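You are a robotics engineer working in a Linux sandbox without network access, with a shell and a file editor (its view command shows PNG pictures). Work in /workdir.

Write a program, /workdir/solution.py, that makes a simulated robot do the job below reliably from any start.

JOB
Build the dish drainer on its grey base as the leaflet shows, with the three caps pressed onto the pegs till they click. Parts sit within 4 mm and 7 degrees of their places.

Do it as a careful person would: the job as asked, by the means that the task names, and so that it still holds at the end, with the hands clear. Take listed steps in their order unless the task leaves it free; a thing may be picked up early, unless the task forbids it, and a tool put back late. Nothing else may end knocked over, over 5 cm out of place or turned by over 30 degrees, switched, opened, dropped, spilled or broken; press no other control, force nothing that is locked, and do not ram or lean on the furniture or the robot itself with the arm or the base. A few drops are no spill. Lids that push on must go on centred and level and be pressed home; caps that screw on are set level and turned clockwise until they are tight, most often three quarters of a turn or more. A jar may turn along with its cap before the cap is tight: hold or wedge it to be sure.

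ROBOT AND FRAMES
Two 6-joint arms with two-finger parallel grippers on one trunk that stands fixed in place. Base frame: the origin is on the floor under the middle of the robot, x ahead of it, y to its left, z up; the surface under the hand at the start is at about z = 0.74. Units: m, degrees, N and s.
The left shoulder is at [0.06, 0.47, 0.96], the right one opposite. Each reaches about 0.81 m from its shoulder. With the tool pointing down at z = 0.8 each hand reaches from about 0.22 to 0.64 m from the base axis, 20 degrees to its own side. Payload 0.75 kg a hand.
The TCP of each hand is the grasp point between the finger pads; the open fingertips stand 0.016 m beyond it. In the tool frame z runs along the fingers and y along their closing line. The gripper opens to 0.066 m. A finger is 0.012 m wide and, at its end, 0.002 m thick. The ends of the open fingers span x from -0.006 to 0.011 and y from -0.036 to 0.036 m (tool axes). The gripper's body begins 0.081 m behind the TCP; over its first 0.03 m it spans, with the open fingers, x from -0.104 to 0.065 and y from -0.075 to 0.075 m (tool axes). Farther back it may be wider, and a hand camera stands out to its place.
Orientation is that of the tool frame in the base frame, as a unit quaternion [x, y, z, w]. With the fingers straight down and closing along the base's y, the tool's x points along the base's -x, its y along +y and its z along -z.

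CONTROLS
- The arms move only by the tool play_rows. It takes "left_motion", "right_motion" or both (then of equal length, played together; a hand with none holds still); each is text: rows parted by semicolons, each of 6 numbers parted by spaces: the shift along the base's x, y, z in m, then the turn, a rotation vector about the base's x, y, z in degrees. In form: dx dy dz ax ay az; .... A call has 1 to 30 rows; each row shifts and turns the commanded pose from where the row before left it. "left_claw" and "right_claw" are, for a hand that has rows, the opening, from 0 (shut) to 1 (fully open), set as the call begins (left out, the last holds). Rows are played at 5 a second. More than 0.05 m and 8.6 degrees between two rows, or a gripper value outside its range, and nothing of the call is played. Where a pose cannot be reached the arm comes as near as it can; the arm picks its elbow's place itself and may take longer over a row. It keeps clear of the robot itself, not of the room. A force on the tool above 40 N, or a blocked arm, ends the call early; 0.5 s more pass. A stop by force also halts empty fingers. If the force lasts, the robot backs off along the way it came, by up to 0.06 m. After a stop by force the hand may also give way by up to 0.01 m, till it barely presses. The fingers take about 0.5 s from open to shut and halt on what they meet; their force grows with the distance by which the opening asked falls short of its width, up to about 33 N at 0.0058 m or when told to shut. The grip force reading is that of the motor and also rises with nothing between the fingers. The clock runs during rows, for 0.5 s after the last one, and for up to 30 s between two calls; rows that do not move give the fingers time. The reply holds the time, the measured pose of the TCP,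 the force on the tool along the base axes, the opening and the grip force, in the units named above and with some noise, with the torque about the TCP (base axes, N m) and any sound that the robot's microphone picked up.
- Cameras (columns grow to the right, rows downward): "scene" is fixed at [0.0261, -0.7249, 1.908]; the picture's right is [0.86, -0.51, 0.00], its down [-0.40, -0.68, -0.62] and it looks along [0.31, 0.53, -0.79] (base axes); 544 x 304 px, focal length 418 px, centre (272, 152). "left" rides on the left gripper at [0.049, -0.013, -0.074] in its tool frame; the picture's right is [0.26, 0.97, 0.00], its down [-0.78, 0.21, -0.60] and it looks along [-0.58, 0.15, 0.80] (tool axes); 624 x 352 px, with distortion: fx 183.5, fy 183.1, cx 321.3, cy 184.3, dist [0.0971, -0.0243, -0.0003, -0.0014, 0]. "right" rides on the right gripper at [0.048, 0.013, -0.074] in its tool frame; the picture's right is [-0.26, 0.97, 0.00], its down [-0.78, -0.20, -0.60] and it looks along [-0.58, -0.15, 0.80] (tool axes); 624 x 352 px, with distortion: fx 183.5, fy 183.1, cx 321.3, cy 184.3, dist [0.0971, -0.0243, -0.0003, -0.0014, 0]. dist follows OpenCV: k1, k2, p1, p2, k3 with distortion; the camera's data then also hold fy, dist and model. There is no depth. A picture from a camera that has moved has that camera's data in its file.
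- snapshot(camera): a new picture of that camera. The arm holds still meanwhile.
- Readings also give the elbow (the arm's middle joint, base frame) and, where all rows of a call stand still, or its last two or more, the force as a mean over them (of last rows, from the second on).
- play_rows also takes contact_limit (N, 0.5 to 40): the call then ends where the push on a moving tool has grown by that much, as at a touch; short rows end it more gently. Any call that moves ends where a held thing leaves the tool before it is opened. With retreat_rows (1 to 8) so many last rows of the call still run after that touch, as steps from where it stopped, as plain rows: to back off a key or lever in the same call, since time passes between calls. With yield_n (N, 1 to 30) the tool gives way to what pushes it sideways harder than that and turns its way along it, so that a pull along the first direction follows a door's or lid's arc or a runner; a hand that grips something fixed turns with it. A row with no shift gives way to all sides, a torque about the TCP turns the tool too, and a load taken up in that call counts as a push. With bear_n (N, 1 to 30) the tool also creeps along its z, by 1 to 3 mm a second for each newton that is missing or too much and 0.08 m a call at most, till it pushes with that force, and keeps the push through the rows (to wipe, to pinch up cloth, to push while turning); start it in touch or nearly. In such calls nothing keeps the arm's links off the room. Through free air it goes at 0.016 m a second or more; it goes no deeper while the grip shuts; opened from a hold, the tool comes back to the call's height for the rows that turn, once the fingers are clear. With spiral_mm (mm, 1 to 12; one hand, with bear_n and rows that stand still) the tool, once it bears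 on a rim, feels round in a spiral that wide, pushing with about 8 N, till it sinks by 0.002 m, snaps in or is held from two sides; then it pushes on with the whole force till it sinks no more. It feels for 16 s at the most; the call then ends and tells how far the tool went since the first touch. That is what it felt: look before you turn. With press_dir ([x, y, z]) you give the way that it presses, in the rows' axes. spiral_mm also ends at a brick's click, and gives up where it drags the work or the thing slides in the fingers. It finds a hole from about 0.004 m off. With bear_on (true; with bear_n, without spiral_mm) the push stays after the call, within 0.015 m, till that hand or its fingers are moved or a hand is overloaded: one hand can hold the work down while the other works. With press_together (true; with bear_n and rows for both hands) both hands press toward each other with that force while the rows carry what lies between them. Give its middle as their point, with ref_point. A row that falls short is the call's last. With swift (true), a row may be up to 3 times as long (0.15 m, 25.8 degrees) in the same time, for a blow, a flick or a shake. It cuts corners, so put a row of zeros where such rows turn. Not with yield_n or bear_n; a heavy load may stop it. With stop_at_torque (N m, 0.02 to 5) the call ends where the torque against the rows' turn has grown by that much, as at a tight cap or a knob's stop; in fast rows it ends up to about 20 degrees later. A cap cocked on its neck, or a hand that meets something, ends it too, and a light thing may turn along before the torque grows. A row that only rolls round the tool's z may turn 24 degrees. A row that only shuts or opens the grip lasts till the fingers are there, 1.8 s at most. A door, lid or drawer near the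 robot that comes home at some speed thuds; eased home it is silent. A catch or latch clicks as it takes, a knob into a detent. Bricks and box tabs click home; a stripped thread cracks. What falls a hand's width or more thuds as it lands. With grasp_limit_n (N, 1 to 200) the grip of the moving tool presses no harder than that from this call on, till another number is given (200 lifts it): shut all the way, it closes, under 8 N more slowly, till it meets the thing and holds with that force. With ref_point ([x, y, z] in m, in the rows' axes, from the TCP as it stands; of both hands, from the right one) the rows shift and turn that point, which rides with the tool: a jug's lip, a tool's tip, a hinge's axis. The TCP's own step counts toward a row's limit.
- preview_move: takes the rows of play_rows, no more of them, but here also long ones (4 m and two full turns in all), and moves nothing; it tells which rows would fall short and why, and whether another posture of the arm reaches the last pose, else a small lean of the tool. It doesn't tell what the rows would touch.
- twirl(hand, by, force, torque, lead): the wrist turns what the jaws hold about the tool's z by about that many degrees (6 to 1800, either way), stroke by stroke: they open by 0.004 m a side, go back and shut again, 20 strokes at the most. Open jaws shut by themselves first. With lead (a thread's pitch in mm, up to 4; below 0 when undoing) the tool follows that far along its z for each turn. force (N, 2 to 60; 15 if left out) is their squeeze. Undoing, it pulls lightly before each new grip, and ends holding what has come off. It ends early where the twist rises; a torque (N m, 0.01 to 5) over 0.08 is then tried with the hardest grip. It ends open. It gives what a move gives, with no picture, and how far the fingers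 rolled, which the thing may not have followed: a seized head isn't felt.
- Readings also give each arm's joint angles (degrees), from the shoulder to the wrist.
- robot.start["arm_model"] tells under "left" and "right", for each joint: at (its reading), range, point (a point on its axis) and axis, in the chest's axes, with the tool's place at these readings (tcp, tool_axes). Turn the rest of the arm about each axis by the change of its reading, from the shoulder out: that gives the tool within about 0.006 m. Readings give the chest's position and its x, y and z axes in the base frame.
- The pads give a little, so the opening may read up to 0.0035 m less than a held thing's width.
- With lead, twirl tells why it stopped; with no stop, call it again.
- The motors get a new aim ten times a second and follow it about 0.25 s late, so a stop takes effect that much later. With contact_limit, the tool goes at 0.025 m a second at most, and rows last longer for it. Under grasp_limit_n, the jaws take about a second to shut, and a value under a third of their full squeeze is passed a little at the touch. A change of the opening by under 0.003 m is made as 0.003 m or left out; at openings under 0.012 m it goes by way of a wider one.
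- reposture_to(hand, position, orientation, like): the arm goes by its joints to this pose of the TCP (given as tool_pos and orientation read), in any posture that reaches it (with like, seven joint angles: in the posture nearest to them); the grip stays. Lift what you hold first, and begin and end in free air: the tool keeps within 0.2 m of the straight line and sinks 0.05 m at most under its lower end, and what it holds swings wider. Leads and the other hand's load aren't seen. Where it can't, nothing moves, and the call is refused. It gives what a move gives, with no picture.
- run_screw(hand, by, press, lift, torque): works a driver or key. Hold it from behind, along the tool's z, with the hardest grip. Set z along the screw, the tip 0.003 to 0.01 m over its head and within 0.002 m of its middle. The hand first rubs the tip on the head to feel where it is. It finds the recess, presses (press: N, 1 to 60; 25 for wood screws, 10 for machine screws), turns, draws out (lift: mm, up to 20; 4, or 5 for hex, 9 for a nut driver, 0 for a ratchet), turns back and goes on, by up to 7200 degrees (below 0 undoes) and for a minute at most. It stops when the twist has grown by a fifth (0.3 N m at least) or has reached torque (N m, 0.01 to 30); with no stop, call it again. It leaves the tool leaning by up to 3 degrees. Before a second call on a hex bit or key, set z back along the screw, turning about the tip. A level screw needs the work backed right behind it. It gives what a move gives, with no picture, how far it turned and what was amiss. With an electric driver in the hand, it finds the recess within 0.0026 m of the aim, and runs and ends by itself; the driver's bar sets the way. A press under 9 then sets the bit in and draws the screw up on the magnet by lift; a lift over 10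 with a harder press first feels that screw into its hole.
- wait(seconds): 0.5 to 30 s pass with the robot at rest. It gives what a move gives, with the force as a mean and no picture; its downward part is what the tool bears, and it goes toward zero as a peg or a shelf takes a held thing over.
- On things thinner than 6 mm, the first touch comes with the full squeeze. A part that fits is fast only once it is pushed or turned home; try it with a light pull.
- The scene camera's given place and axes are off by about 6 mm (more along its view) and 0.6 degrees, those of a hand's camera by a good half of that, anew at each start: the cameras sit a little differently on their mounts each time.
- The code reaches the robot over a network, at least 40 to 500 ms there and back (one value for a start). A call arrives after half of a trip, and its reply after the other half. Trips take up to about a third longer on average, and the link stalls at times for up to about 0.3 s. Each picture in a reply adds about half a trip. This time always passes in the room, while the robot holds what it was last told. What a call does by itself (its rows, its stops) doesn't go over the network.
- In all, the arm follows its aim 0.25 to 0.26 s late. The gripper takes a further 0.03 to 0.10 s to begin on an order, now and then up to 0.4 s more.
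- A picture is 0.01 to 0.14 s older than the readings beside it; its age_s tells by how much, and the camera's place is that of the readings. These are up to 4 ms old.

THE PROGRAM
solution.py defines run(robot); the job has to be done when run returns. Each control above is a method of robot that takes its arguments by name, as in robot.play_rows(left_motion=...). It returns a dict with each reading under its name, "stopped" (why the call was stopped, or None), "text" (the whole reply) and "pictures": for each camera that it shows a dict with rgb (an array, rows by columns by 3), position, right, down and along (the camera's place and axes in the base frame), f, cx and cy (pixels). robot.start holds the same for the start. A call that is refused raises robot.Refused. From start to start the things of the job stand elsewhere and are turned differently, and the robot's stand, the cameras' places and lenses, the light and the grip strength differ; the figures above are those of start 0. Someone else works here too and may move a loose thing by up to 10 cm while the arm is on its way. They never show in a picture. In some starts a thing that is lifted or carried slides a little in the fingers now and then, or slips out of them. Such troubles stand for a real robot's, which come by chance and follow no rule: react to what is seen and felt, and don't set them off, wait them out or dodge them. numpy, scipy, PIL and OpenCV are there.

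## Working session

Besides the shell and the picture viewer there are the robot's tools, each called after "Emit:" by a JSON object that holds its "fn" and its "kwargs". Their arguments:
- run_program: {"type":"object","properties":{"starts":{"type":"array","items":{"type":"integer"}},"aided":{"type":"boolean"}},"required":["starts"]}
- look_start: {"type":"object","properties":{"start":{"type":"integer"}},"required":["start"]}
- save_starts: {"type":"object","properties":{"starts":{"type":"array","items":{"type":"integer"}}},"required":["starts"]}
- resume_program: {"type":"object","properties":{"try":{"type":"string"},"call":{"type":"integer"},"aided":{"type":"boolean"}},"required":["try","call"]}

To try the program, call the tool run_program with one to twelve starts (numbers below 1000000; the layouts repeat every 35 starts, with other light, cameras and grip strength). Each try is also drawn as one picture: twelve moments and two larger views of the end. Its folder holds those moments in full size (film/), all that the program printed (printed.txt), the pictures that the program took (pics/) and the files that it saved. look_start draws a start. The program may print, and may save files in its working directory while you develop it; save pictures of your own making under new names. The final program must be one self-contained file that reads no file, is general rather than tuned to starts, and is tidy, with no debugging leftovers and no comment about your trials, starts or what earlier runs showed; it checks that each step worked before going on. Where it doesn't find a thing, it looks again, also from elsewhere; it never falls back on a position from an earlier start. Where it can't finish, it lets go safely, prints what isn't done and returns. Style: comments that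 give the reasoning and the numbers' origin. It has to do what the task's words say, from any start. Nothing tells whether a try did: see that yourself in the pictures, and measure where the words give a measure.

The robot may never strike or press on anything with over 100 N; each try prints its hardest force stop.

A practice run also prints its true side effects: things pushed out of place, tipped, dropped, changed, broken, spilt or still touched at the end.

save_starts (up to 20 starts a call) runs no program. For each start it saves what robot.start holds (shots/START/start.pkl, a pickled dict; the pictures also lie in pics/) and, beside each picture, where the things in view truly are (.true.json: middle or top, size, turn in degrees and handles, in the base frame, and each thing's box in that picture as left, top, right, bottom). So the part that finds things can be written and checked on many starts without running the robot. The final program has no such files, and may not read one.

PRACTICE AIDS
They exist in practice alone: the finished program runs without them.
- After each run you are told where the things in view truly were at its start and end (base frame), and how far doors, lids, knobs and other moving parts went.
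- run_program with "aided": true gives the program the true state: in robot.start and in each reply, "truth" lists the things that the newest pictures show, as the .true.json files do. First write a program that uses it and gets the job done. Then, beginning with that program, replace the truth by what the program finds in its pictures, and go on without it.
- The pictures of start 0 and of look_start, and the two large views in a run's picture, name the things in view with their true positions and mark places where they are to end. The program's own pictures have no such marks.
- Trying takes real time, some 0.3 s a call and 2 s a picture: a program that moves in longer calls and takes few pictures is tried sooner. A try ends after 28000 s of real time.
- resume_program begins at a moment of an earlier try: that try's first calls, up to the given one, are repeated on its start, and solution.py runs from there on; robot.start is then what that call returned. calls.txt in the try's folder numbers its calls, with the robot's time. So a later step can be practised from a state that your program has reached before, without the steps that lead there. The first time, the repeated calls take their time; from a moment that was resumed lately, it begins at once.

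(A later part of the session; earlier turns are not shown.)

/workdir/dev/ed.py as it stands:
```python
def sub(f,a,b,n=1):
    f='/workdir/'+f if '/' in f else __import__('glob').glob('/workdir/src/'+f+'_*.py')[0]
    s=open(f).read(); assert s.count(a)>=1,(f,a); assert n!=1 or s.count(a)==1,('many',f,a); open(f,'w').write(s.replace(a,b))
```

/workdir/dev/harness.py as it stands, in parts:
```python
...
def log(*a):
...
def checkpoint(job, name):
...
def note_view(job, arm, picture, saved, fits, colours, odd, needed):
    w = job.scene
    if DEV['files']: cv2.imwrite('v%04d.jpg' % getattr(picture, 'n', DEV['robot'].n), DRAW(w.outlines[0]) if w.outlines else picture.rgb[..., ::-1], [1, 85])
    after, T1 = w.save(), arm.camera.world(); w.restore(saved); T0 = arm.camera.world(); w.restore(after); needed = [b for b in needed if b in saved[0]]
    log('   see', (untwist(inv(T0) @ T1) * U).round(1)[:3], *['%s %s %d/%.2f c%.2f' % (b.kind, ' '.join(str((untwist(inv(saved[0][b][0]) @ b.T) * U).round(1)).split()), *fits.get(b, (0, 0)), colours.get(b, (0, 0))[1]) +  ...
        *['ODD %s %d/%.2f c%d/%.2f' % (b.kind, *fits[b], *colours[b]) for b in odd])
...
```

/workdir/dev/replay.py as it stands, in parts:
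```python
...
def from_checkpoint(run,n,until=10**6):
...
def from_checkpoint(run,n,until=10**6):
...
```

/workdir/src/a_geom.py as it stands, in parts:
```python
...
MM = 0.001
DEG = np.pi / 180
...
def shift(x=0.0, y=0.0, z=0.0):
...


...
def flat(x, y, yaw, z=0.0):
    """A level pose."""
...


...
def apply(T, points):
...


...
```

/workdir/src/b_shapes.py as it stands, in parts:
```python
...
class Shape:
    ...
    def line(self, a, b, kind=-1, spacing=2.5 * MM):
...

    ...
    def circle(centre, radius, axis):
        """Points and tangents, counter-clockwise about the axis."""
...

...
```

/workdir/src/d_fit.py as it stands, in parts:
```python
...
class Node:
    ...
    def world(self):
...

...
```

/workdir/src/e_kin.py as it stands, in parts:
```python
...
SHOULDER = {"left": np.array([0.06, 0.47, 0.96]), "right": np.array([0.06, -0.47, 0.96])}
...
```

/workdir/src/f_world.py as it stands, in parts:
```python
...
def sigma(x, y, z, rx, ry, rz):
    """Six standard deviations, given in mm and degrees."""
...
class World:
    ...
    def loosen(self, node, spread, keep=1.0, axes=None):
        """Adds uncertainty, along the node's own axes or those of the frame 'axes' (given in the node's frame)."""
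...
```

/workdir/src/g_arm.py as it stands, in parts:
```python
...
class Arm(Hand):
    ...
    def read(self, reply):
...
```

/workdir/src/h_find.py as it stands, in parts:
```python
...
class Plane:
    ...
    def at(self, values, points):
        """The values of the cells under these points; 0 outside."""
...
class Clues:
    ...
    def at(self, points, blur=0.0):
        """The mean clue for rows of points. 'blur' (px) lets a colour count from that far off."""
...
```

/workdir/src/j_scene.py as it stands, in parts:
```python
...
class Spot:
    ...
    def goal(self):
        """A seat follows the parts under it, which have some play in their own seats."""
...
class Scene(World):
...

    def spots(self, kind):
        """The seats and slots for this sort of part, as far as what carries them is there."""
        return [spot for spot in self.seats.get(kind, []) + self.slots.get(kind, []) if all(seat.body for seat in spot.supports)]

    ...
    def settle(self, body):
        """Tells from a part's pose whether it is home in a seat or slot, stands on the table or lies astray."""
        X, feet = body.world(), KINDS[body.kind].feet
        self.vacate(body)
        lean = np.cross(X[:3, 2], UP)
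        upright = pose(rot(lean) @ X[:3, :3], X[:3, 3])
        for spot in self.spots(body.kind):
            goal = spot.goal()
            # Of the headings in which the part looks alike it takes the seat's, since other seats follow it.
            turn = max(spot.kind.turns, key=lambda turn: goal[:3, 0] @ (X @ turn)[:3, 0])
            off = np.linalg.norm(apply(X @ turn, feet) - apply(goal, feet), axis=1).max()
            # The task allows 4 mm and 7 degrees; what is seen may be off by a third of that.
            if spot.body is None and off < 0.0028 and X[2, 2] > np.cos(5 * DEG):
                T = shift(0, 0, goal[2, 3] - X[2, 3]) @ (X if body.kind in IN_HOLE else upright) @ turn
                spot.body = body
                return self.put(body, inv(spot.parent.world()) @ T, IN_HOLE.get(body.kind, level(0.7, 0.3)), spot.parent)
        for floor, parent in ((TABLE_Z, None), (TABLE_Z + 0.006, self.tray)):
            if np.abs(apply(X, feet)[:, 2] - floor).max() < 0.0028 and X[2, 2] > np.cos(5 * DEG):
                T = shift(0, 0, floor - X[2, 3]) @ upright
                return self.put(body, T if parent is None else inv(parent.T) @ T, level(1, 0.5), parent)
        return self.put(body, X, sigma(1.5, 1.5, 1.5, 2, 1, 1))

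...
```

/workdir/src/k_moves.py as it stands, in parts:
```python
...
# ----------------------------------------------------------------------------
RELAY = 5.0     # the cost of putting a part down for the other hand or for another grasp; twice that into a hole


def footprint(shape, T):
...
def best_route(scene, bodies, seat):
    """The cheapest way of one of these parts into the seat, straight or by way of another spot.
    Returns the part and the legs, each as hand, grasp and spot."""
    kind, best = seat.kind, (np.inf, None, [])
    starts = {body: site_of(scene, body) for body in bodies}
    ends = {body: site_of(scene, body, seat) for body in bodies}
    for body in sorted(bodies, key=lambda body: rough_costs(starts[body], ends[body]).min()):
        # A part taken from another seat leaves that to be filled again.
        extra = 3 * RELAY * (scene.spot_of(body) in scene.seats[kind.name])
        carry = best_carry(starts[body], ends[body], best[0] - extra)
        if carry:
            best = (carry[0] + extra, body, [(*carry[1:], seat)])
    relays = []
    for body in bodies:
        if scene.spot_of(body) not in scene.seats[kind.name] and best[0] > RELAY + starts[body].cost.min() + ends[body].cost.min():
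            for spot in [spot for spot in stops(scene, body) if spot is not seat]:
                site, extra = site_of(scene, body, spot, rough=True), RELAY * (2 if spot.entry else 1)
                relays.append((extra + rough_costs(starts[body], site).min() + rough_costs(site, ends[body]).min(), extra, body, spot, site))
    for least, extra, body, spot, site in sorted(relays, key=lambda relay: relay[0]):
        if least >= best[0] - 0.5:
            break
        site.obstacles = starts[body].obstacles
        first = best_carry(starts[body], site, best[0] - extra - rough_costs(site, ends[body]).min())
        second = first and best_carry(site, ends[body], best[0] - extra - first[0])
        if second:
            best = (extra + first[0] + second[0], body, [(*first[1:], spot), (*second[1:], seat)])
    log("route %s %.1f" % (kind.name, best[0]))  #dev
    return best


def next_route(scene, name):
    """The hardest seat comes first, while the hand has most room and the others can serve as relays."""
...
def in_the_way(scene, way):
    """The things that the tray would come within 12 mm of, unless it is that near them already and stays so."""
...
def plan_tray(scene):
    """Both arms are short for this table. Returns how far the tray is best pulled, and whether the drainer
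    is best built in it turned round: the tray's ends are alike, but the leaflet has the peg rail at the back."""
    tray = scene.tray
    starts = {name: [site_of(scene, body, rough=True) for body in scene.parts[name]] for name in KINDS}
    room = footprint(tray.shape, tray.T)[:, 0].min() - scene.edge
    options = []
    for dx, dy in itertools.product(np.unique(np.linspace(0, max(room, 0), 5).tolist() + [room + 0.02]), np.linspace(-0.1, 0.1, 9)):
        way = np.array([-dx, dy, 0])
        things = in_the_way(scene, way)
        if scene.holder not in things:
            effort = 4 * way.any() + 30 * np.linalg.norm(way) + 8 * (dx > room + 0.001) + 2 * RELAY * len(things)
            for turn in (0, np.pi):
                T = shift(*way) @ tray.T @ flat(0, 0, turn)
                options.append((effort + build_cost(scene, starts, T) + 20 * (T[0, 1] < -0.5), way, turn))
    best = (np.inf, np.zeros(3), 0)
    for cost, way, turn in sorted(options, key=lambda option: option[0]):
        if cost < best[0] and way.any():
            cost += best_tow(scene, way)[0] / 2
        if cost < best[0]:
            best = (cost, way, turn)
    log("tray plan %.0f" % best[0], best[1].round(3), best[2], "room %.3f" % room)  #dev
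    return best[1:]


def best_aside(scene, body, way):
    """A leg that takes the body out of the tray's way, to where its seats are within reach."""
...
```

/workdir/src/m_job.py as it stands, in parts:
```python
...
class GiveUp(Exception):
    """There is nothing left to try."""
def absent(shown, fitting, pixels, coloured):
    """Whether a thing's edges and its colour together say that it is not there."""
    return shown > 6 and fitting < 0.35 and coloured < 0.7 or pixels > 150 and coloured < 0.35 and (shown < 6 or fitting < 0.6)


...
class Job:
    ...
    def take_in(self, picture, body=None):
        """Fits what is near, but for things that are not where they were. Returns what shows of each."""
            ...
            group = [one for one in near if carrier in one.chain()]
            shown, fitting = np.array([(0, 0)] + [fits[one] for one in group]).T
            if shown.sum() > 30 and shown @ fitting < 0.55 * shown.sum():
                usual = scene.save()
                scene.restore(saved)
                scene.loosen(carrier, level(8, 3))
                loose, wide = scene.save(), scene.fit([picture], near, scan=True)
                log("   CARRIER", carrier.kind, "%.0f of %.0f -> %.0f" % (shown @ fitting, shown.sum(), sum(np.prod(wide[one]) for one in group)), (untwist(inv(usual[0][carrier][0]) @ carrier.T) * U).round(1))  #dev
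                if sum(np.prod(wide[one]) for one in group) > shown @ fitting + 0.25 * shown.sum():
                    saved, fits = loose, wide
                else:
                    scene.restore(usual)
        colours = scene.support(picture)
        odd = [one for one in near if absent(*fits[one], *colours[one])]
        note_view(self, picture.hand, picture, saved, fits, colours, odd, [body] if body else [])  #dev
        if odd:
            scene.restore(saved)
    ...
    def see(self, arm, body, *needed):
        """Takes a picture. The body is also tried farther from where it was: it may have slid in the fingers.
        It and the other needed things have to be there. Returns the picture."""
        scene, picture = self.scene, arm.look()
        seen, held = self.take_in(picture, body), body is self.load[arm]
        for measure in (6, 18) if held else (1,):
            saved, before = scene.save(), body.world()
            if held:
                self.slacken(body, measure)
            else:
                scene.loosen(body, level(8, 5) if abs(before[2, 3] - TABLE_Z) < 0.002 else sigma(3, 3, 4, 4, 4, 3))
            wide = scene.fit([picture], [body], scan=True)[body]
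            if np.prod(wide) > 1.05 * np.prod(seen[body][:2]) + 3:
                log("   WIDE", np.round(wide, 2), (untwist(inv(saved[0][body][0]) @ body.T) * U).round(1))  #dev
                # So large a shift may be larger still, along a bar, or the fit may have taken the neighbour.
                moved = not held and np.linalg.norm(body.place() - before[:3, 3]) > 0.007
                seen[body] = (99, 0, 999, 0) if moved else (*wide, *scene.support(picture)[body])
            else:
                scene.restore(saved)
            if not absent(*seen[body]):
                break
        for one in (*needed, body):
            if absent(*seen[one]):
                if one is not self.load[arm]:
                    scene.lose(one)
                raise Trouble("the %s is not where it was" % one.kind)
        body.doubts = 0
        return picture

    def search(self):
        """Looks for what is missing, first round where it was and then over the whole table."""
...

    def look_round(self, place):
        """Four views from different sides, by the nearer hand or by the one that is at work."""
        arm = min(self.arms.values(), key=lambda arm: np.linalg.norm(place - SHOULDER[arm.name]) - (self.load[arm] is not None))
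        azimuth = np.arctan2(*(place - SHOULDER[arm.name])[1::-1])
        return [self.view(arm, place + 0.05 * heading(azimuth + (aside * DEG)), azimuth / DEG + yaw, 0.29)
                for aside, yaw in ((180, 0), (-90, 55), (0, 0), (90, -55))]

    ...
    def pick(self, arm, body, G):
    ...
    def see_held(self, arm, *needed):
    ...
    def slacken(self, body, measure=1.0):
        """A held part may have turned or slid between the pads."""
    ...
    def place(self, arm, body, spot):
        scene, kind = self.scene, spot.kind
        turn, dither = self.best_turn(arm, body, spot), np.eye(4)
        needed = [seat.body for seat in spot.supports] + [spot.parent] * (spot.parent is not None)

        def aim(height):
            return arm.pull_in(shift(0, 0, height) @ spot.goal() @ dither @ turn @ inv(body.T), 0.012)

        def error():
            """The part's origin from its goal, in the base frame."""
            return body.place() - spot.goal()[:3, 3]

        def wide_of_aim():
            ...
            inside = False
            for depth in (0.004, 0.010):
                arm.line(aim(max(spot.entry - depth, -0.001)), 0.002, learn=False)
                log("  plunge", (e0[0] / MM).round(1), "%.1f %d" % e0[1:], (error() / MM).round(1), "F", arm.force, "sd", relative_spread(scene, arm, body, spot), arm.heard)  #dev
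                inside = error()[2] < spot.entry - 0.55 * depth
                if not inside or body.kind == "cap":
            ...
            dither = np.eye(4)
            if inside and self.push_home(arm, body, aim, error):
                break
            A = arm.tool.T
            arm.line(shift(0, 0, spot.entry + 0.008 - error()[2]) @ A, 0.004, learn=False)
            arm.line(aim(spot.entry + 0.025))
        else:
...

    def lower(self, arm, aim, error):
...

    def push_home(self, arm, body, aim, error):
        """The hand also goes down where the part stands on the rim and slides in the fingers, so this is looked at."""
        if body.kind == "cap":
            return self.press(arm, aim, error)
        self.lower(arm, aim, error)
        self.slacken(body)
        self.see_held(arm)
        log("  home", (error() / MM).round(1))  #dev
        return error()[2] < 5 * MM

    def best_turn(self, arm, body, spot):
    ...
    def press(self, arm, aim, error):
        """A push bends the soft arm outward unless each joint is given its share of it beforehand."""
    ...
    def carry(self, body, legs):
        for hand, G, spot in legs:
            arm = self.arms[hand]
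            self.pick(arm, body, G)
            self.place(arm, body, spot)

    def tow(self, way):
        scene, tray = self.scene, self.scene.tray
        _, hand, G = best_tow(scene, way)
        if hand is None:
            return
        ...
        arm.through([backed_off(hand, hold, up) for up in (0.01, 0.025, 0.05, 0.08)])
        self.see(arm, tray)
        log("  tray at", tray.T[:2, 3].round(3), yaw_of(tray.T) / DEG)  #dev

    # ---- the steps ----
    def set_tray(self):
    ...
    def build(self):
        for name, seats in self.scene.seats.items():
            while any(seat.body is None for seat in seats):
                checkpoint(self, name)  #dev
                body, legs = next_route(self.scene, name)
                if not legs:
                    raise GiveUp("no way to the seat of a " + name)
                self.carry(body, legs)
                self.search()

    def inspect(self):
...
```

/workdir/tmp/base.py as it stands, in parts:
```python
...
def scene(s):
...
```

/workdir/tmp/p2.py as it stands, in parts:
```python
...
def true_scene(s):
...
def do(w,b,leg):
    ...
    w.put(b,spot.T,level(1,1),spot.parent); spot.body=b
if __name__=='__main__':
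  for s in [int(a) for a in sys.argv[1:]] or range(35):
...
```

```bash
cd /workdir; grep -h -A1 "Warning" runs/033_*/printed.txt | sort | uniq -c | cut -c1-220; grep -n -B8 -A12 "meet the robot" runs/033_start51/log.txt | cut -c1-200 | head -60; cat src/d_fit.py | sed -n 1,185p
```

```text
      2   first = best_carry(starts[body], site, best[0] - extra - rough_costs(site, ends[body]).min())
      1 --
      2 solution.py:1780: RuntimeWarning: invalid value encountered in scalar subtract
26-54    see [0.3 0.3 0.]
27-54 CK search t None
28-54 confirm tray [0.397 0.014 0.74]: 128 0.81 colour 1.00
29-54 tray plan 53 [-0.041 -0.05 0.] 3.141592653589793 room 0.054
30-54 TOW left [-0.041 -0.05 0.] reach 0.513 lean 20 q456 -15 40 39
31-59    see [-0.3 -1.1 0.] tray [0. 0. 0. -0. -0. 0.] 38/1.00 c1.00
32-63    see [-0.1 0.1 0.] tray [-0. 0. -0. -0. 0. 0.] 33/1.00 c1.00
33-68    see [-0.1 -0. -0.] tray [0. 0. -0. -0. 0. -0.] 33/0.98 c1.00
34:75   !! left hand out of reach, approached as far as the arm can: row 2 (row 2: the arm would meet the robot's body; short by 0.007 m and 1.0 degrees)
35-75 TROUBLE out of reach
36-75 CK trouble t 130.2
37-77 tray plan 50 [-0.023 0. 0.] 0 room 0.030
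38-77 TOW left [-0.023 0. 0.] reach 0.509 lean 10 q456 -6 48 30
39-81    see [0.3 0.7 0.3] tray [-2.1 -1.1 -0.1 -0. -0. -0.2] 25/0.84 c1.00
40-85    see [0.1 -0.2 0.] tray [0.1 0.1 0. 0. -0. 0.] 25/0.84 c1.00
41-90    see [0.2 -0.3 0.2] tray [0. 0. 0. 0. -0. 0.] 25/0.78 c1.00
42-100    see [-0. -0.1 0.2] tray [-2. 0.7 0. 0. 0. 0.8] 30/0.86 c1.00
43-100   tray at [0.355 -0.024] -92.52895111773994
44-100 CK bearer t None
45-100 route bearer 7.9
46-100 PICK left bearer [0.442 0.418 0.74] reach 0.455 lean 15 q456 -4 62 -10


# ----------------------------------------------------------------------------
# Fitting models to pictures
# ----------------------------------------------------------------------------
class Node:
    """A pose under a parent node (None: the base frame), with the shape of a part or none."""

    def __init__(self, name, T, parent=None, kind=None):
        self.name, self.T, self.parent, self.kind = name, T, parent, kind
        self.failures = self.doubts = 0
        self.shape = SHAPES.get(kind)

    def world(self):
        return self.T if self.parent is None else self.parent.world() @ self.T

    def chain(self):
        return [self] + ([] if self.parent is None else self.parent.chain())

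    def place(self):
        return self.world()[:3, 3]

    def moved(self, value, change):
        return value @ twist(change)


class Angles(Node):
    """Six numbers in the place of a pose."""

    def moved(self, value, change):
        return value + change


def cast(bodies, eye, rays, shrink=0.0):
    """Depth, material and number of the body that each ray (base frame) meets first."""
    depth, material, which = np.full(len(rays), np.inf), np.zeros(len(rays), int), np.full(len(rays), -1)
    for i, body in enumerate(bodies):
        T = body.world()
        d, m = body.shape.cast((eye - T[:3, 3]) @ T[:3, :3], rays @ T[:3, :3], shrink)
        first = d < depth
        depth[first], material[first], which[first] = d[first], m[first], i
    return depth, material, which


class Outline:
    """The edge points of some bodies that a camera should see, and the materials on both their sides."""

    def __init__(self, picture, camera, bodies, blockers, spacing=3.0):
        self.picture, self.camera, self.bodies = picture, camera, list(bodies)
        C = camera.world()
        eye, rows = C[:3, 3], []
        for i, body in enumerate(self.bodies):
            T = inv(C) @ body.world()
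            P, D, kind, step, group = body.shape.contour(inv(T)[:3, 3])
            uv, inside = picture.project(apply(T, P))
            tangent = (picture.project(apply(T, P + D * 1e-4))[0] - uv) * 1e4
            length = np.linalg.norm(tangent, axis=1) * step
            stride = np.clip(spacing / (length + 1e-6), 1, 12).astype(int)
            keep = inside & (np.arange(len(P)) % np.where(kind == HOLE, np.minimum(stride, 2), stride) == 0) & (length > 0.15)
            rows.append((P[keep], D[keep], kind[keep], group[keep], np.full(keep.sum(), i), uv[keep],
                         unit(tangent[keep]), apply(body.world(), P[keep]), D[keep] @ body.world()[:3, :3].T,
                         np.minimum(length * stride / spacing, 2)[keep]))
        P, D, kind, group, owner, uv, tangent, X, along, share = (np.concatenate(c) for c in zip(*rows))
        keep = picture.free[tuple(np.rint(uv[:, ::-1]).astype(int).T)]
        keep[keep] = cast(blockers, eye, X[keep] - eye, shrink=0.3 * MM)[0] > 1
        k = np.flatnonzero(keep)
        normal = np.c_[-tangent[k, 1], tangent[k, 0]]
        own = (X[k] - eye) @ C[:3, 2]
        across = WIRE_R * unit(np.cross(X[k] - eye, along[k]))
        half = np.abs(((picture.project(apply(inv(C), X[k] + across))[0] - uv[k]) * normal).sum(1)) * (kind[k] == WIRE)
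        offsets = np.array([-2.5, -0.4, 0.4, 2.5])[:, None] + np.array([-1, -1, 1, 1])[:, None] * 1.15 * half
        rays = picture.rays((uv[k] + offsets[..., None] * normal).reshape(-1, 2)) @ C[:3, :3].T
        depth, material, which = (a.reshape(4, -1) for a in cast(blockers, eye, rays))
        itself = which == np.array([blockers.index(body) for body in self.bodies])[owner[k]]
        # An edge right beside another one would be confused with it, and steel vanishes before the wood it mirrors.
        clean = (material[0] == material[1]) & (material[2] == material[3])
        clean &= ((depth > own - 0.012) | itself & (material[0] != material[3])).all(0) | (kind[k] == RIDGE)
        steel = (material == STEEL).any(0) | (kind[k] == WIRE)
        clean &= ~(steel & np.isin(material, (PINE, WALNUT)).any(0)) & ~((kind[k] == WIRE) & (material == STEEL).any(0))
        k = k[clean]
        self.P, self.D, self.kind, self.group, self.owner, self.share = (a[k] for a in (P, D, kind, group, owner, share))
        self.sides, self.range, self.half = material[[0, 3]][:, clean], own[clean], half[clean]
        # The points of one edge share its error of some 0.15 px, against 0.4 px of their own,
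        # so a long edge counts for no more than seven points.
        _, edge = np.unique(self.owner * 1000 + self.group, return_inverse=True)
        self.weight = self.share / (1 + np.bincount(edge, self.share)[edge] / 7)

    def locate(self):
        """Pixels and normals at the present poses."""
        C = inv(self.camera.world())
        self.X, self.Xc, Dc = np.zeros((3, len(self.P), 3))
        for i, body in enumerate(self.bodies):
            m = self.owner == i
            T = body.world()
            self.X[m], Dc[m] = apply(T, self.P[m]), self.D[m] @ (C @ T)[:3, :3].T
        self.Xc = apply(C, self.X)
        self.uv, self.inside = self.picture.project(self.Xc)
        tangent = unit(self.picture.project(self.Xc + Dc * 1e-4)[0] - self.uv)
        self.normal = np.c_[-tangent[:, 1], tangent[:, 0]]

    def jacobian(self, index):
        """How far each point moves along its normal (px) with a twist of each node in 'index'."""
        slope = np.stack([((self.picture.project(self.Xc + e * 1e-5)[0] - self.uv) * self.normal).sum(1) * 1e5
                          for e in np.eye(3)], 1) @ self.camera.world()[:3, :3].T
        J = np.zeros((len(self.P), 6 * len(index)))
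        everything = np.ones(len(J), bool)
        terms = [(node, everything, -1) for node in self.camera.chain()]
        terms += [(node, self.owner == i, 1) for i, body in enumerate(self.bodies) for node in body.chain()]
        for node, m, sign in terms:
            if node in index and m.any():
                T = node.world()
                g, lever = slope[m] @ T[:3, :3], (self.X[m] - T[:3, 3]) @ T[:3, :3]
                J[m, 6 * index[node]:6 * index[node] + 6] += sign * np.c_[g, np.cross(lever, g)]
        return J

    def evidence(self, reach):
        """Along each normal, in half pixels out to 'reach': the offsets, the strength of an edge of the
        expected sort there, and the plain strength, whose peak gives the exact place."""
        picture, pad = self.picture, 6 + int(2 * self.half.max())
        s = np.arange(-2 * int(np.ceil(reach)) - pad, 2 * int(np.ceil(reach)) + pad + 1) / 2
        tangent = np.c_[self.normal[:, 1], -self.normal[:, 0]] * np.where(self.kind == HOLE, 0.3, 1.0)[:, None]

        def sample(image, rows, along=0.0):
            xy = (self.uv[rows, None] + s[:, None] * self.normal[rows, None] + along * tangent[rows, None]).astype(np.float32)
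            return cv2.remap(image, xy[..., 0], xy[..., 1], cv2.INTER_LINEAR, borderMode=cv2.BORDER_REPLICATE)

        rows = np.arange(len(self.P))
        colour = sum(sample(picture.smooth, rows, a) for a in (-1.0, 0.0, 1.0)) / 3
        step = np.roll(colour, -1, 1) - np.roll(colour, 1, 1)
        plain = np.sqrt((step ** 2).mean(2))
        rise = step.mean(2)
        hole, ridge = self.kind == HOLE, self.kind == RIDGE
        # Seen from above a ring runs so that its normal points outward, where the wood is lighter.
        plain[hole] = np.maximum(rise[hole], 0)
        if ridge.any():
            grey = colour[ridge].mean(2)
            for w in np.unique(width := np.clip(np.rint(2 * picture.focal[0] * 2.6 * MM / self.range[ridge]), 3, 10).astype(int)):
                g = ndimage.gaussian_filter1d(grey[width == w], w / 4, axis=1)
                plain[np.flatnonzero(ridge)[width == w]] = np.maximum(g - (np.roll(g, w, 1) + np.roll(g, -w, 1)) / 2, 0)
        wire, width = self.kind == WIRE, np.maximum(np.rint(2 * self.half), 2).astype(int)
        for w in np.unique(width[wire]):
            m = wire & (width == w)
            g = plain[m] / (plain[m] + 8)
            pair = [sum(np.roll(g, k * d, 1) for k in (-1, 1)) / 2 for d in (w, w + 5)]
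            strength = np.clip(pair[0] - 0.6 * pair[1], 0, 0.95)
            plain[m] = 8 * strength / (1 - strength)
        gate = np.ones_like(plain)
        for side, sign in ((0, 1), (1, -1)):
            for material, like in picture.like.items():
                m = np.flatnonzero((self.sides[side] == material) & ~wire)
                if len(m):
                    profile = sample(like, m)
                    here, there = np.roll(profile, 4 * sign, 1), np.roll(profile, -5 * sign, 1)
                    alone = (self.sides[1 - side, m] != material)[:, None]
                    if material == GREY:    # shadows on the table are as grey as the tray, but lighter
                        darker = soft(sign * (rise[m] + step[m, :, 0] - step[m, :, 2]), -1, 1)
                        gate[m] *= np.where(alone & (self.sides[1 - side, m] == TABLE)[:, None], darker * (0.3 + 0.7 * here), 1)
                    else:
                        gate[m] *= np.where(hole[m, None], 1, np.where(alone, here * (1 - 0.9 * there), here ** 0.5))
        xy = self.uv[:, None] + s[:, None] * self.normal[:, None]
        valid = (xy > 1).all(2) & (xy < (picture.width - 2, picture.height - 2)).all(2) & self.inside[:, None]
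        valid &= sample(picture.free.astype(np.float32), rows) > 0.5
        # Strength levels off at a clear edge (some 8 grey levels a pixel), so that none outvotes the rest.
        score = valid * gate * plain / (plain + 8)
        return s[pad:-pad], score[:, pad:-pad], plain[:, pad - 1:-pad + 1]

    def match(self, reach):
        """Takes the best edge along each normal as the point's goal; 'reach' may differ by point."""
        reach = np.broadcast_to(reach, len(self.P))
        s, score, plain = self.evidence(reach.max())
        peak = (plain[:, 1:-1] >= plain[:, :-2]) & (plain[:, 1:-1] > plain[:, 2:])
        score = score * peak * (np.abs(s) <= reach[:, None])
        best = np.argmax(score * np.exp(-0.7 * (s / reach[:, None]) ** 2), 1)
        rows = np.arange(len(best))
        a, b, c = (plain[rows, best + i] for i in range(3))
        self.offset = s[best] + 0.25 * (a - c) / np.minimum(a - 2 * b + c, -1e-6) * peak[rows, best]
        self.goal = self.uv + self.offset[:, None] * self.normal
        self.strength = score[rows, best]

    def creases(self):
        """Edges with one material on both sides: faint, and easily confused with the grain."""
        return (self.sides[0] == self.sides[1]) & (self.kind < 0)

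    def residual(self):
        return ((self.goal - self.uv) * self.normal).sum(1)
```

```bash
cd /workdir; cp -r src src_bak_$(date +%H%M); cat > tmp/e_1.py <<'EOF'
exec(open('/workdir/dev/ed.py').read())
sub('m','''    return shown > 6 and fitting < 0.35 and coloured < 0.7 or pixels > 150 and coloured < 0.35 and (shown < 6 or fitting < 0.6)
''','''    return (shown > 6 and fitting < 0.35 and coloured < 0.7 or shown > 20 and fitting < 0.2
            or pixels > 150 and coloured < 0.35 and (shown < 6 or fitting < 0.6))


def surely_absent(shown, fitting, pixels, coloured):
    """The same, but proof against glare and against a thing of which only a sliver shows."""
    return shown > 25 and fitting < 0.2 or pixels > 1500 and coloured < 0.3 and fitting < 0.6
''')
sub('m','''                if sum(np.prod(wide[one]) for one in group) > shown @ fitting + 0.25 * shown.sum():''',
'''                if sum(np.prod(wide[one]) for one in group) > max(shown @ fitting + 0.25 * shown.sum(), 0.6 * shown.sum()):''')
sub('m','''        for one in (*needed, body):
            if absent(*seen[one]):
''','''        for one in (*needed, body):
            if (absent if one is body else surely_absent)(*seen[one]):
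''')
sub('m','''        needed = [seat.body for seat in spot.supports] + [spot.parent] * (spot.parent is not None)
''','''        needed = [one for one in [spot.parent] + [seat.body for seat in spot.supports] if one is not None]
''')
sub('m','''            if inside and self.push_home(arm, body, aim, error):
                break
            A = arm.tool.T
''','''            if inside and self.push_home(arm, body, spot, aim, error):
                break
            for one in needed:
                scene.loosen(one, sigma(0.7, 0.7, 0, 0, 0, 0.1))
            A = arm.tool.T
''')
sub('m','''    def push_home(self, arm, body, aim, error):
        """The hand also goes down where the part stands on the rim and slides in the fingers, so this is looked at."""
        if body.kind == "cap":
            return self.press(arm, aim, error)
        self.lower(arm, aim, error)
        self.slacken(body)
        self.see_held(arm)
        log("  home", (error() / MM).round(1))  #dev
        return error()[2] < 5 * MM
''','''    def push_home(self, arm, body, spot, aim, error):
        """The hand also goes down where the part stands on the rim and slides in the fingers, so this is looked at."""
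        if body.kind == "cap":
            return self.press(arm, aim, error)
        for rocking in ((), (2, -2), (4, -4)) if "rail" in body.kind else ((),):
            # A rail's notches are 0.8 mm wider than the bearers, which have more play than that in their pockets.
            # Where a notch stands on one, moving the rail to and fro draws that bearer under it.
            for way in rocking:
                arm.line(shift(*way * MM * spot.goal()[:3, 0]) @ aim(error()[2] - 0.005), 0.001, learn=False)
                log("  rock", way, (error() / MM).round(1), "F", arm.force)  #dev
                if error()[2] < 1.5 * MM:
                    break
            self.lower(arm, aim, error)
            self.slacken(body)
            self.see_held(arm)
            height = apply(body.world(), spot.kind.feet)[:, 2].max() - spot.goal()[2, 3]
            log("  home", (error() / MM).round(1), "%.1f" % (height / MM))  #dev
            if not 3.5 * MM < height < 9 * MM:
                break
        return height < (3.5 if "rail" in body.kind else 5) * MM
''')
sub('m','''            arm = self.arms[hand]
            self.pick(arm, body, G)
            self.place(arm, body, spot)
''','''            arm = self.arms[hand]
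            try:
                self.pick(arm, body, G)
                self.place(arm, body, spot)
            except Stopped:
                (body if self.load[arm] is None else spot).failures += 1
                raise
''')
sub('m','''        self.see(arm, tray)
        log("  tray at"''','''        self.see(arm, tray)
        for picture in self.look_round(tray.place(), 0.22):
            self.take_in(picture)
        log("  tray at"''')
sub('m','''    def look_round(self, place):''','''    def look_round(self, place, distance=0.29):''')
sub('m','''azimuth / DEG + yaw, 0.29)''','''azimuth / DEG + yaw, distance)''')
sub('m','''        for name, seats in self.scene.seats.items():
            while any(seat.body is None for seat in seats):
                checkpoint(self, name)  #dev
                body, legs = next_route(self.scene, name)
                if not legs:
                    raise GiveUp("no way to the seat of a " + name)
                self.carry(body, legs)
                self.search()
''','''        while to_do := self.scene.unfilled():
            checkpoint(self, to_do[0])  #dev
            body, legs = next_route(self.scene, to_do[0])
            if not legs:
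                raise GiveUp("no way to the seat of a " + to_do[0])
            self.carry(body, legs)
            self.search()
''')
sub('j','''    def spots(self, kind):''','''    def unfilled(self):
        """The kinds of the empty seats, in the leaflet's order."""
        return [kind for kind, seats in self.seats.items() for seat in seats if seat.body is None]

    def spots(self, kind):''')
sub('j','''            off = np.linalg.norm(apply(X @ turn, feet) - apply(goal, feet), axis=1).max()
            # The task allows 4 mm and 7 degrees; what is seen may be off by a third of that.
            if spot.body is None and off < 0.0028 and X[2, 2] > np.cos(5 * DEG):
''','''            off = apply(X @ turn, feet) - apply(goal, feet)
            # A seat leaves under 2 mm of play, and what stands on its rim is 7 mm higher at least; so a part at
            # the right height is in it. One that others are seated on is there, however little of it shows.
            measure = 1 + 2 * any(seat.body and spot in seat.supports for seats in self.seats.values() for seat in seats)
            near = np.abs(off[:, 2]).max() < 0.003 * measure and np.linalg.norm(off[:, :2], axis=1).max() < 0.0045 * measure
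            if spot.body is None and near and X[2, 2] > np.cos(5 * DEG * measure):
''')
sub('k','''+ 20 * (T[0, 1] < -0.5)''','''+ 80 * (T[0, 1] < -0.5)''')
sub('k','''        if least >= best[0] - 0.5:
            break
''','''        if least + 0.5 >= best[0]:
            break
''')
sub('/workdir/dev/harness.py','''else picture.rgb[..., ::-1], [1, 85])''','''else picture.rgb[..., ::-1].astype(np.uint8), [1, 85])''')
EOF
python3 tmp/e_1.py; grep -n "tmp\|sys.path" tmp/sv.py | head; ls runs | tail -30 | tr '\n' ' '
```

```text
1:import sys; sys.path.insert(0,'/workdir/dev')
029_start6 029_start8 030_start22 030_start3 030_start8 031_start3 032_start35 032_start36 032_start37 032_start38 032_start39 032_start40 032_start41 032_start42 032_start43 032_start44 032_start45 032_start46 033_start47 033_start48 033_start49 033_start50 033_start51 033_start52 033_start53 033_start54 033_start55 033_start71 033_start78 033_start81 Traceback (most recent call last):
  File "/workdir/tmp/e_1.py", line 115, in <module>
    sub('/workdir/dev/harness.py','''else picture.rgb[..., ::-1], [1, 85])''','''else picture.rgb[..., ::-1].astype(np.uint8), [1, 85])''')
    ~~~^^^^^^^^^^^^^^^^^^^^^^^^^^^^^^^^^^^^^^^^^^^^^^^^^^^^^^^^^^^^^^^^^^^^^^^^^^^^^^^^^^^^^^^^^^^^^^^^^^^^^^^^^^^^^^^^^^^^^^^^^^^^^^^^^^^^
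  File "<string>", line 3, in sub
FileNotFoundError: [Errno 2] No such file or directory: '/workdir//workdir/dev/harness.py'
```

```bash
cd /workdir; cat > tmp/e_2.py <<'EOF'
exec(open('/workdir/dev/ed.py').read())
sub('dev/harness.py','''else picture.rgb[..., ::-1], [1, 85])''','''else picture.rgb[..., ::-1].astype(np.uint8), [1, 85])''')
sub('k','''        if least + 0.5 >= best[0]:
''','''        if least >= best[0] - 0.5:
''')
sub('k','''    kind, best = seat.kind, (np.inf, None, [])
''','''    kind, best = seat.kind, (HOPELESS, None, [])
''')
sub('k','''twice that into a hole
''','''twice that into a hole
HOPELESS = 1000.0
''')
EOF
python3 tmp/e_2.py; cat tmp/sv.py; for r in runs/03[23]_*; do echo -n "$r "; grep -h "CK survey" $r/log.txt | cut -c1-20 | tr '\n' ' '; echo; done; ls runs/*/ck*.pkl | wc -l; du -sh runs; df -h . | tail -1
```

```text
import sys; sys.path.insert(0,'/workdir/dev')
from replay import *
import time
LAY=pickle.load(open('dev/lay.pkl','rb'))
def survey_data(run):
    start=pickle.load(open(f'runs/{run}/start.pkl','rb')); log=pickle.load(open(f'runs/{run}/log.pkl','rb'))
    files=sorted(f for f in glob.glob(f'runs/{run}/pics/*.png') if '/000_' not in f and 'scene' not in f)
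    class Rb: pass
    r=Rb(); r.start=start
    w=Scene(); w.hands={h:Arm(w,h,r) for h in HANDS}; P={h:[] for h in HANDS}
    for n,name,kw,rep in log:
        if name=='play_rows':
            for a in w.hands.values(): a.read(rep)
        elif kw['camera']!='scene': P[kw['camera']].append(w.take(w.hands[kw['camera']],picture_data(files.pop(0))))
    return w,P
def err(T,kind,s):
    best=min((np.linalg.norm(T[:2,3]-t[:2,3]),i,t) for i,(k,t) in enumerate(LAY[s%35]) if k==kind)[2]
    return np.r_[(T[:2,3]-best[:2,3])*1000,wrap(yaw_of(T)-yaw_of(best),2*np.pi if kind in('peg rail','holder') else np.pi)/DEG].round(1)
def DRAW(o, k=2):
    im = cv2.resize(o.picture.rgb.astype(np.uint8)[..., ::-1], None, fx=k, fy=k, interpolation=cv2.INTER_CUBIC)
    for uv, e, st in zip(o.uv, o.residual(), o.strength):
        cv2.circle(im, tuple(np.rint(((uv + .5) * k - .5) * 16).astype(int)), 12, (255, 0, 255) if st < .15 else (0, 255, 0) if abs(e) < .9 else (0, 0, 255), -1, cv2.LINE_AA, 4)
    return im
runs/032_start35 37 CK survey t None 
runs/032_start36 37 CK survey t None 
runs/032_start37 37 CK survey t None 
runs/032_start38 37 CK survey t None 
runs/032_start39 37 CK survey t None 
runs/032_start40 37 CK survey t None 
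runs/032_start41 37 CK survey t None 
runs/032_start42 37 CK survey t None 
runs/032_start43 37 CK survey t None 
runs/032_start44 37 CK survey t None 
runs/032_start45 37 CK survey t None 
runs/032_start46 37 CK survey t None 
runs/033_start47 37 CK survey t None 
runs/033_start48 37 CK survey t None 
runs/033_start49 37 CK survey t None 
runs/033_start50 37 CK survey t None 
runs/033_start51 37 CK survey t None 
runs/033_start52 69 CK survey t None 
runs/033_start53 37 CK survey t None 
runs/033_start54 37 CK survey t None 
runs/033_start55 37 CK survey t None 
runs/033_start71 37 CK survey t None 
runs/033_start78 37 CK survey t None 
runs/033_start81 37 CK survey t None 
622
2.9G	runs
/dev/vda        252G  4.5G   77G   6% /
```

```bash
cd /workdir; export OMP_NUM_THREADS=1; cat > tmp/mkfull.py <<'EOF'
exec(open('/workdir/dev/replay.py').read())
import re
FULL={}
for d in sorted(glob.glob('runs/0[3-9][2-9]_*')):
    if not os.path.exists(d+'/log.txt'): continue
    m=re.search(r'^(\d+) CK survey',open(d+'/log.txt').read(),re.M)
    if not m: continue
    job=from_checkpoint(d[5:],int(m[1])); s=int(d.split('start')[1])
    FULL[s%35]=(job.scene.edge,[c.place()[:2] for c in job.scene.parts['cap']])
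pickle.dump(FULL,open('dev/full.pkl','wb')); print(sorted(FULL))
EOF
python3 tmp/mkfull.py; cd tmp; (python3 p2.py $(seq 0 17) > p2a.txt 2>&1 &) ; python3 p2.py $(seq 18 34) > p2b.txt 2>&1; sleep 20; cat p2a.txt p2b.txt | cut -c1-230
```

```text
[0, 1, 2, 3, 4, 5, 6, 7, 8, 9, 10, 11, 12, 13, 14, 15, 16, 17, 18, 19, 20]
0 104 [-0.129 -0.025 0.] 0 room 0.129 aside cap [0.59 0.56] aside cap [0.59 0.52] tow 0 T[0.39 0.07] -89 | br:5L,0L hl:1L,0L pl:2L hp:10R,6R,3R,1R,1R pg:18RL,12R,7R cp:4L,3L,18RL cp:2R 1+2s
1 263 [-0.08 -0.025 0.] 0 room 0.060 tow 0 T[0.46 0.06] 180 | br:8L,0L hl:1L,0L pl:10LL hp:20RL,14R,12R,10R,7R pg:8R,4R,2R cp:9R,6R,FAIL cp:0R 1+1s
2 54 [-0.04 -0.025 0.] 0 room 0.053 tow 2 T[ 0.36 -0.03] -93 | br:8LR,0L hl:2L,3L pl:6L hp:2R,1R,0R,0R,0R pg:7R,3R,2R cp:8R,6R,6R cp:0R 1+1s
3 52 [-0. 0. 0.] 0 room 0.034 T[ 0.36 -0.02] -93 | br:8LR,0L hl:2L,1L pl:6L hp:3R,1R,0R,0R,0R pg:8R,3R,2R cp:9R,6R,7R cp:0R 1+1s
4 70 [-0.088 -0.05 0.] 0 room 0.117 aside cap [0.56 0.4 ] tow 0 T[ 0.37 -0.01] -92 | br:8LR,1L hl:2L,1L pl:6L hp:3R,1R,0R,0R,0R pg:9R,4R,2R cp:6R,4L,18RR cp:0R 1+2s
5 96 [-0.072 0. 0.] 0 room 0.072 aside cap [ 0.58 -0.62] aside cap [ 0.58 -0.58] tow 0 T[ 0.44 -0.06] -93 | br:12LR,1L hl:6L,2L pl:16LL hp:3R,1R,0R,0R,0R pg:10R,5R,3R cp:10R,7R,10R cp:0R 1+2s
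6 110 [-0.1 -0.05 0.] 0 room 0.080 aside cap [0.58 0.34] aside cap [0.55 0.32] tow 2 T[ 0.42 -0.01] -88 | br:10LR,0L hl:2L,1L pl:10LL hp:7R,3R,2R,2R,2R pg:17R,8R,4R cp:7R,5L,4L cp:1R 1+1s
7 91 [-0.14 -0.05 0.] 0 room 0.120 aside cup [ 0.46 -0.29] tow 2 T[ 0.42 -0.06] -92 | br:11LR,2L hl:6L,3L pl:16LL hp:3R,1R,1R,2R,2R pg:8R,4R,2R cp:10R,7R,5R cp:0R 1+2s
8 66 [-0.057 -0.05 0.] 0 room 0.057 tow 1 T[0.39 0.06] 176 | br:4L,0L hl:1L,1L pl:3L hp:12R,10R,7R,6R,4R pg:3R,2R,2R cp:6R,5R,7R cp:0R 1+1s
9 69 [-0.066 -0.025 0.] 0 room 0.088 aside cap [0.55 0.36] aside cap [0.55 0.4 ] tow 0 T[ 0.36 -0.02] -90 | br:8LR,1L hl:3L,1L pl:5L hp:3R,1R,0R,0R,0R pg:7R,3R,2R cp:5R,4L,3L cp:0R 1+2s
10 108 [-0.146 -0.075 0.] 0 room 0.126 aside cap [ 0.46 -0.3 ] aside cap [ 0.46 -0.4 ] tow 4 T[ 0.42 -0.03] -89 | br:10LR,1L hl:3L,1L pl:8L hp:4R,2R,2R,3R,3R pg:11R,6R,3R cp:11R,8R,5R cp:1R 1+4s
11 59 [-0.017 -0.05 0.] 0 room 0.017 tow 0 T[0.39 0.02] 177 | br:6L,0L hl:2L,0L pl:5L hp:10R,7R,5R,3R,2R pg:2R,1R,2R cp:6R,6R,10R cp:0R 1+1s
12 45 [-0.042 0. 0.] 0 room 0.056 tow 5 T[ 0.35 -0.06] -87 | br:8LR,0L hl:2L,2L pl:6L hp:1R,0R,0R,0R,0R pg:4R,2R,2R cp:6R,4R,5R cp:0R 1+1s
13 62 [-0.025 -0.025 0.] 0 room 0.098 tow 0 T[ 0.38 -0.05] -97 | br:9LR,1L hl:3L,2L pl:10L hp:3R,1R,1R,0R,0R pg:7R,4R,2R cp:6R,19RL,FAIL cp:1R 1+4s
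14 70 [-0.037 0. 0.] 0 room 0.017 tow 1 T[0.39 0.06] 166 | br:5L,0L hl:1L,1L pl:2L hp:10R,10R,8R,7R,6R pg:2R,1R,1R cp:4R,4R,4R cp:0R 1+1s
15 292 [-0.065 -0.025 0.] 0 room 0.045 tow 0 T[0.44 0.11] -86 | br:4L,0L hl:1L,1L pl:2L hp:15RL,12R,8R,6R,6R pg:FAIL cp:11RL,14RL,FAIL cp:6R 1+2s
16 58 [-0.073 0. 0.] 0 room 0.097 tow 0 T[ 0.36 -0.02] -92 | br:8LR,1L hl:2L,2L pl:6L hp:3R,1R,0R,0R,0R pg:8R,4R,2R cp:9R,7R,6R cp:0R 1+1s
17 211 [-0.021 -0.025 0.] 3.141592653589793 room 0.041 tow 1 T[0.38 0.08] -172 | br:1L,1L hl:1L,1L pl:2L hp:12L,12R,8R,6R,3R pg:5R,3R,2R cp:8R,5R,FAIL cp:1R 1+1s
18 104 [-0.066 -0.05 0.] 3.141592653589793 room 0.046 aside cap [ 0.59 -0.51] tow 1 T[ 0.48 -0.04] 174 | br:2L,FAIL hl:8L,3L pl:FAIL hp:12R,9R,5R,4R,2R pg:3R,2R,1R cp:6R,4R,3R cp:0R 1+2s
19 102 [-0.146 0. 0.] 0 room 0.126 aside cap [ 0.36 -0.21] aside cap [0.6  0.45] tow 3 T[ 0.42 -0.02] -93 | br:10LR,1L hl:3L,2L pl:8L hp:5R,2R,1R,1R,2R pg:13R,7R,3R cp:6L,6R,FAIL cp:1R 1+2s
20 81 [-0.024 -0.025 0.] 0 room 0.097 tow 0 T[0.41 0.03] -87 | br:10LR,0L hl:2L,1L pl:6L hp:8R,4R,2R,1R,0R pg:19RL,10R,6R cp:12R,FAIL cp:2R 1+4s
21 72 [-0.094 -0.025 0.] 3.141592653589793 room 0.094 tow 1 T[ 0.41 -0.03] -89 | br:10LR,1L hl:3L,2L pl:7L hp:3R,1R,1R,1R,1R pg:10R,5R,3R cp:11R,9R,12R cp:1R 1+2s
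22 57 [-0.047 0.025 0.] 0 room 0.094 tow 0 T[ 0.37 -0.06] -89 | br:8LR,0L hl:2L,2L pl:6L hp:1R,0R,0R,0R,0R pg:5R,2R,2R cp:8R,11R,9R cp:0R 1+1s
23 179 [-0.167 0. 0.] 0 room 0.147 aside hoop rail None aside cap [ 0.4  -0.11] tow 2 T[0.46 0.1 ] -90 | br:5L,1L hl:3L,1L pl:3L hp:15RL,13R,9R,8R,17L,FAIL pg:FAIL cp:FAIL cp:5R 1+5s
24 77 [-0.111 0. 0.] 0 room 0.091 tow 1 T[ 0.43 -0.06] -88 | br:10LR,2L hl:4L,2L pl:11L hp:2R,1R,0R,1R,2R pg:8R,4R,2R cp:10R,8R,5R cp:1R 1+1s
25 173 [-0.105 -0.025 0.] 0 room 0.085 aside cap [0.57 0.65] tow 0 T[0.45 0.11] -86 | br:5L,0L hl:0L,0L pl:2L hp:15RL,15RL,9R,8R,8R pg:FAIL cp:3L,14RL,14RL cp:7R 1+3s
26 60 [-0.04 -0.025 0.] 3.141592653589793 room 0.040 tow 0 T[0.38 0.04] 176 | br:4L,0L hl:1L,1L pl:3L hp:10R,8R,5R,4R,3R pg:2R,1R,2R cp:8R,9R,8R cp:0R 1+1s
27 84 [-0.079 -0.025 0.] 0 room 0.106 aside cap [0.56 0.66] tow 0 T[0.36 0.12] -88 | br:2L,1L hl:0L,1L pl:2L hp:9L,12RL,6R,3R,1R pg:5L,12L,10R cp:2L,4L,8L cp:3R 1+1s
28 58 [-0.037 -0.025 0.] 3.141592653589793 room 0.037 tow 0 T[ 0.38 -0.03] 174 | br:9LR,3L hl:3L,1L pl:14LL hp:4R,2R,2R,1R,1R pg:2R,2R,2R cp:4R,8R,9R cp:0R 1+1s
29 79 [-0.07 -0.025 0.] 3.141592653589793 room 0.094 tow 0 T[0.36 0.04] -91 | br:6L,1L hl:1L,1L pl:3L hp:6R,3R,1R,0R,0R pg:14R,7R,3R cp:9R,10R,FAIL cp:1R 1+4s
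30 165 [-0.1 -0.025 0.] 0 room 0.080 aside cap [0.51 0.57] tow 0 T[0.44 0.1 ] -84 | br:5L,0L hl:1L,1L pl:3L hp:15RL,12R,9R,8R,17L,FAIL pg:FAIL cp:3L,13RL,13RL cp:6R 1+2s
31 85 [-0.114 -0.025 0.] 3.141592653589793 room 0.094 tow 1 T[ 0.41 -0.04] -91 | br:11LR,4L hl:3L,1L pl:12LL hp:3R,1R,1R,1R,2R pg:9R,4R,2R cp:11R,8R,6R cp:0R 1+2s
32 55 [-0.021 -0.025 0.] 3.141592653589793 room 0.021 tow 0 T[0.35 0.1 ] 176 | br:2L,5L hl:1L,1L pl:1L hp:3L,6L,10R,9R,7R pg:3R,2R,2R cp:5L,4R,4R cp:0R 1+1s
33 149 [-0.137 0. 0.] 0 room 0.117 aside cap [0.6  0.59] tow 3 T[0.46 0.04] -92 | br:12LR,0L hl:2L,4L pl:6L hp:11R,7R,4R,3R,2R pg:26RL,27RL,9R cp:8L,FAIL cp:7R 1+2s
34 83 [-0.064 -0.025 0.] 3.141592653589793 room 0.128 tow 0 T[0.37 0.03] -96 | br:8L,1L hl:1L,FAIL pl:3L hp:7R,4R,2R,1R,0R pg:14R,7R,3R cp:8R,6R,FAIL cp:0R 1+4s
```

```bash
cd /workdir/tmp; export OMP_NUM_THREADS=1; cat > p3.py <<'EOF'
from p2 import *
def topview(w,k=520,title=''):
    im=np.full((int(.75*k),int(1.5*k),3),255,np.uint8)
    def px(p): return (int((.75-p[1])*k),int((.8-p[0])*k))
    for s in SHOULDER.values():
        for r,c in((.59,(200,200,255)),(.70,(150,150,255))): cv2.circle(im,px(s),int(r*k),c,1,cv2.LINE_AA)
    cv2.line(im,px((w.edge,-1)),px((w.edge,1)),(0,0,0),1)
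    for b in w.bodies:
        lo,hi=b.shape.low,b.shape.high
        P=apply(b.world(),[(lo[0],lo[1],0),(hi[0],lo[1],0),(hi[0],hi[1],0),(lo[0],hi[1],0)])
        col={'cap':(255,0,0),'cup':(160,160,0),'hoop':(0,150,0),'peg':(0,120,255),'tray':(90,90,90),'holder':(0,60,120)}.get(b.kind,(0,170,220))
        cv2.polylines(im,[np.array([px(p) for p in P])],True,col,2 if b.kind in('cap','peg') else 1,cv2.LINE_AA)
    cv2.putText(im,title,(5,20),0,.7,(0,0,0),2)
    return im
def simulate(s):
    w=true_scene(s); ims=[topview(w,title=str(s))]; way,turn=plan_tray(w)
    w.tray.T=w.tray.T@flat(0,0,turn)
    if way.any():
        for b in in_the_way(w,way):
            leg=best_aside(w,b,way)
            if leg: do(w,b,leg)
        w.tray.T=shift(*way)@w.tray.T
    for i in range(40):
        if not w.unfilled(): break
        b,legs=next_route(w,w.unfilled()[0])
        if not legs: break
        for l in legs: do(w,b,l)
    return w,ims+[topview(w,title='%d %s'%(s,w.unfilled()[:1]))]
if __name__=='__main__':
    cv2.imwrite('/workdir/tmp/o.png',np.vstack([np.hstack(simulate(int(a))[1]) for a in sys.argv[1:]]))
EOF
python3 p3.py 1 13 17 19; cp o.png o1.png; python3 p3.py 15 18 20 23
```

```text
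(no output)
```

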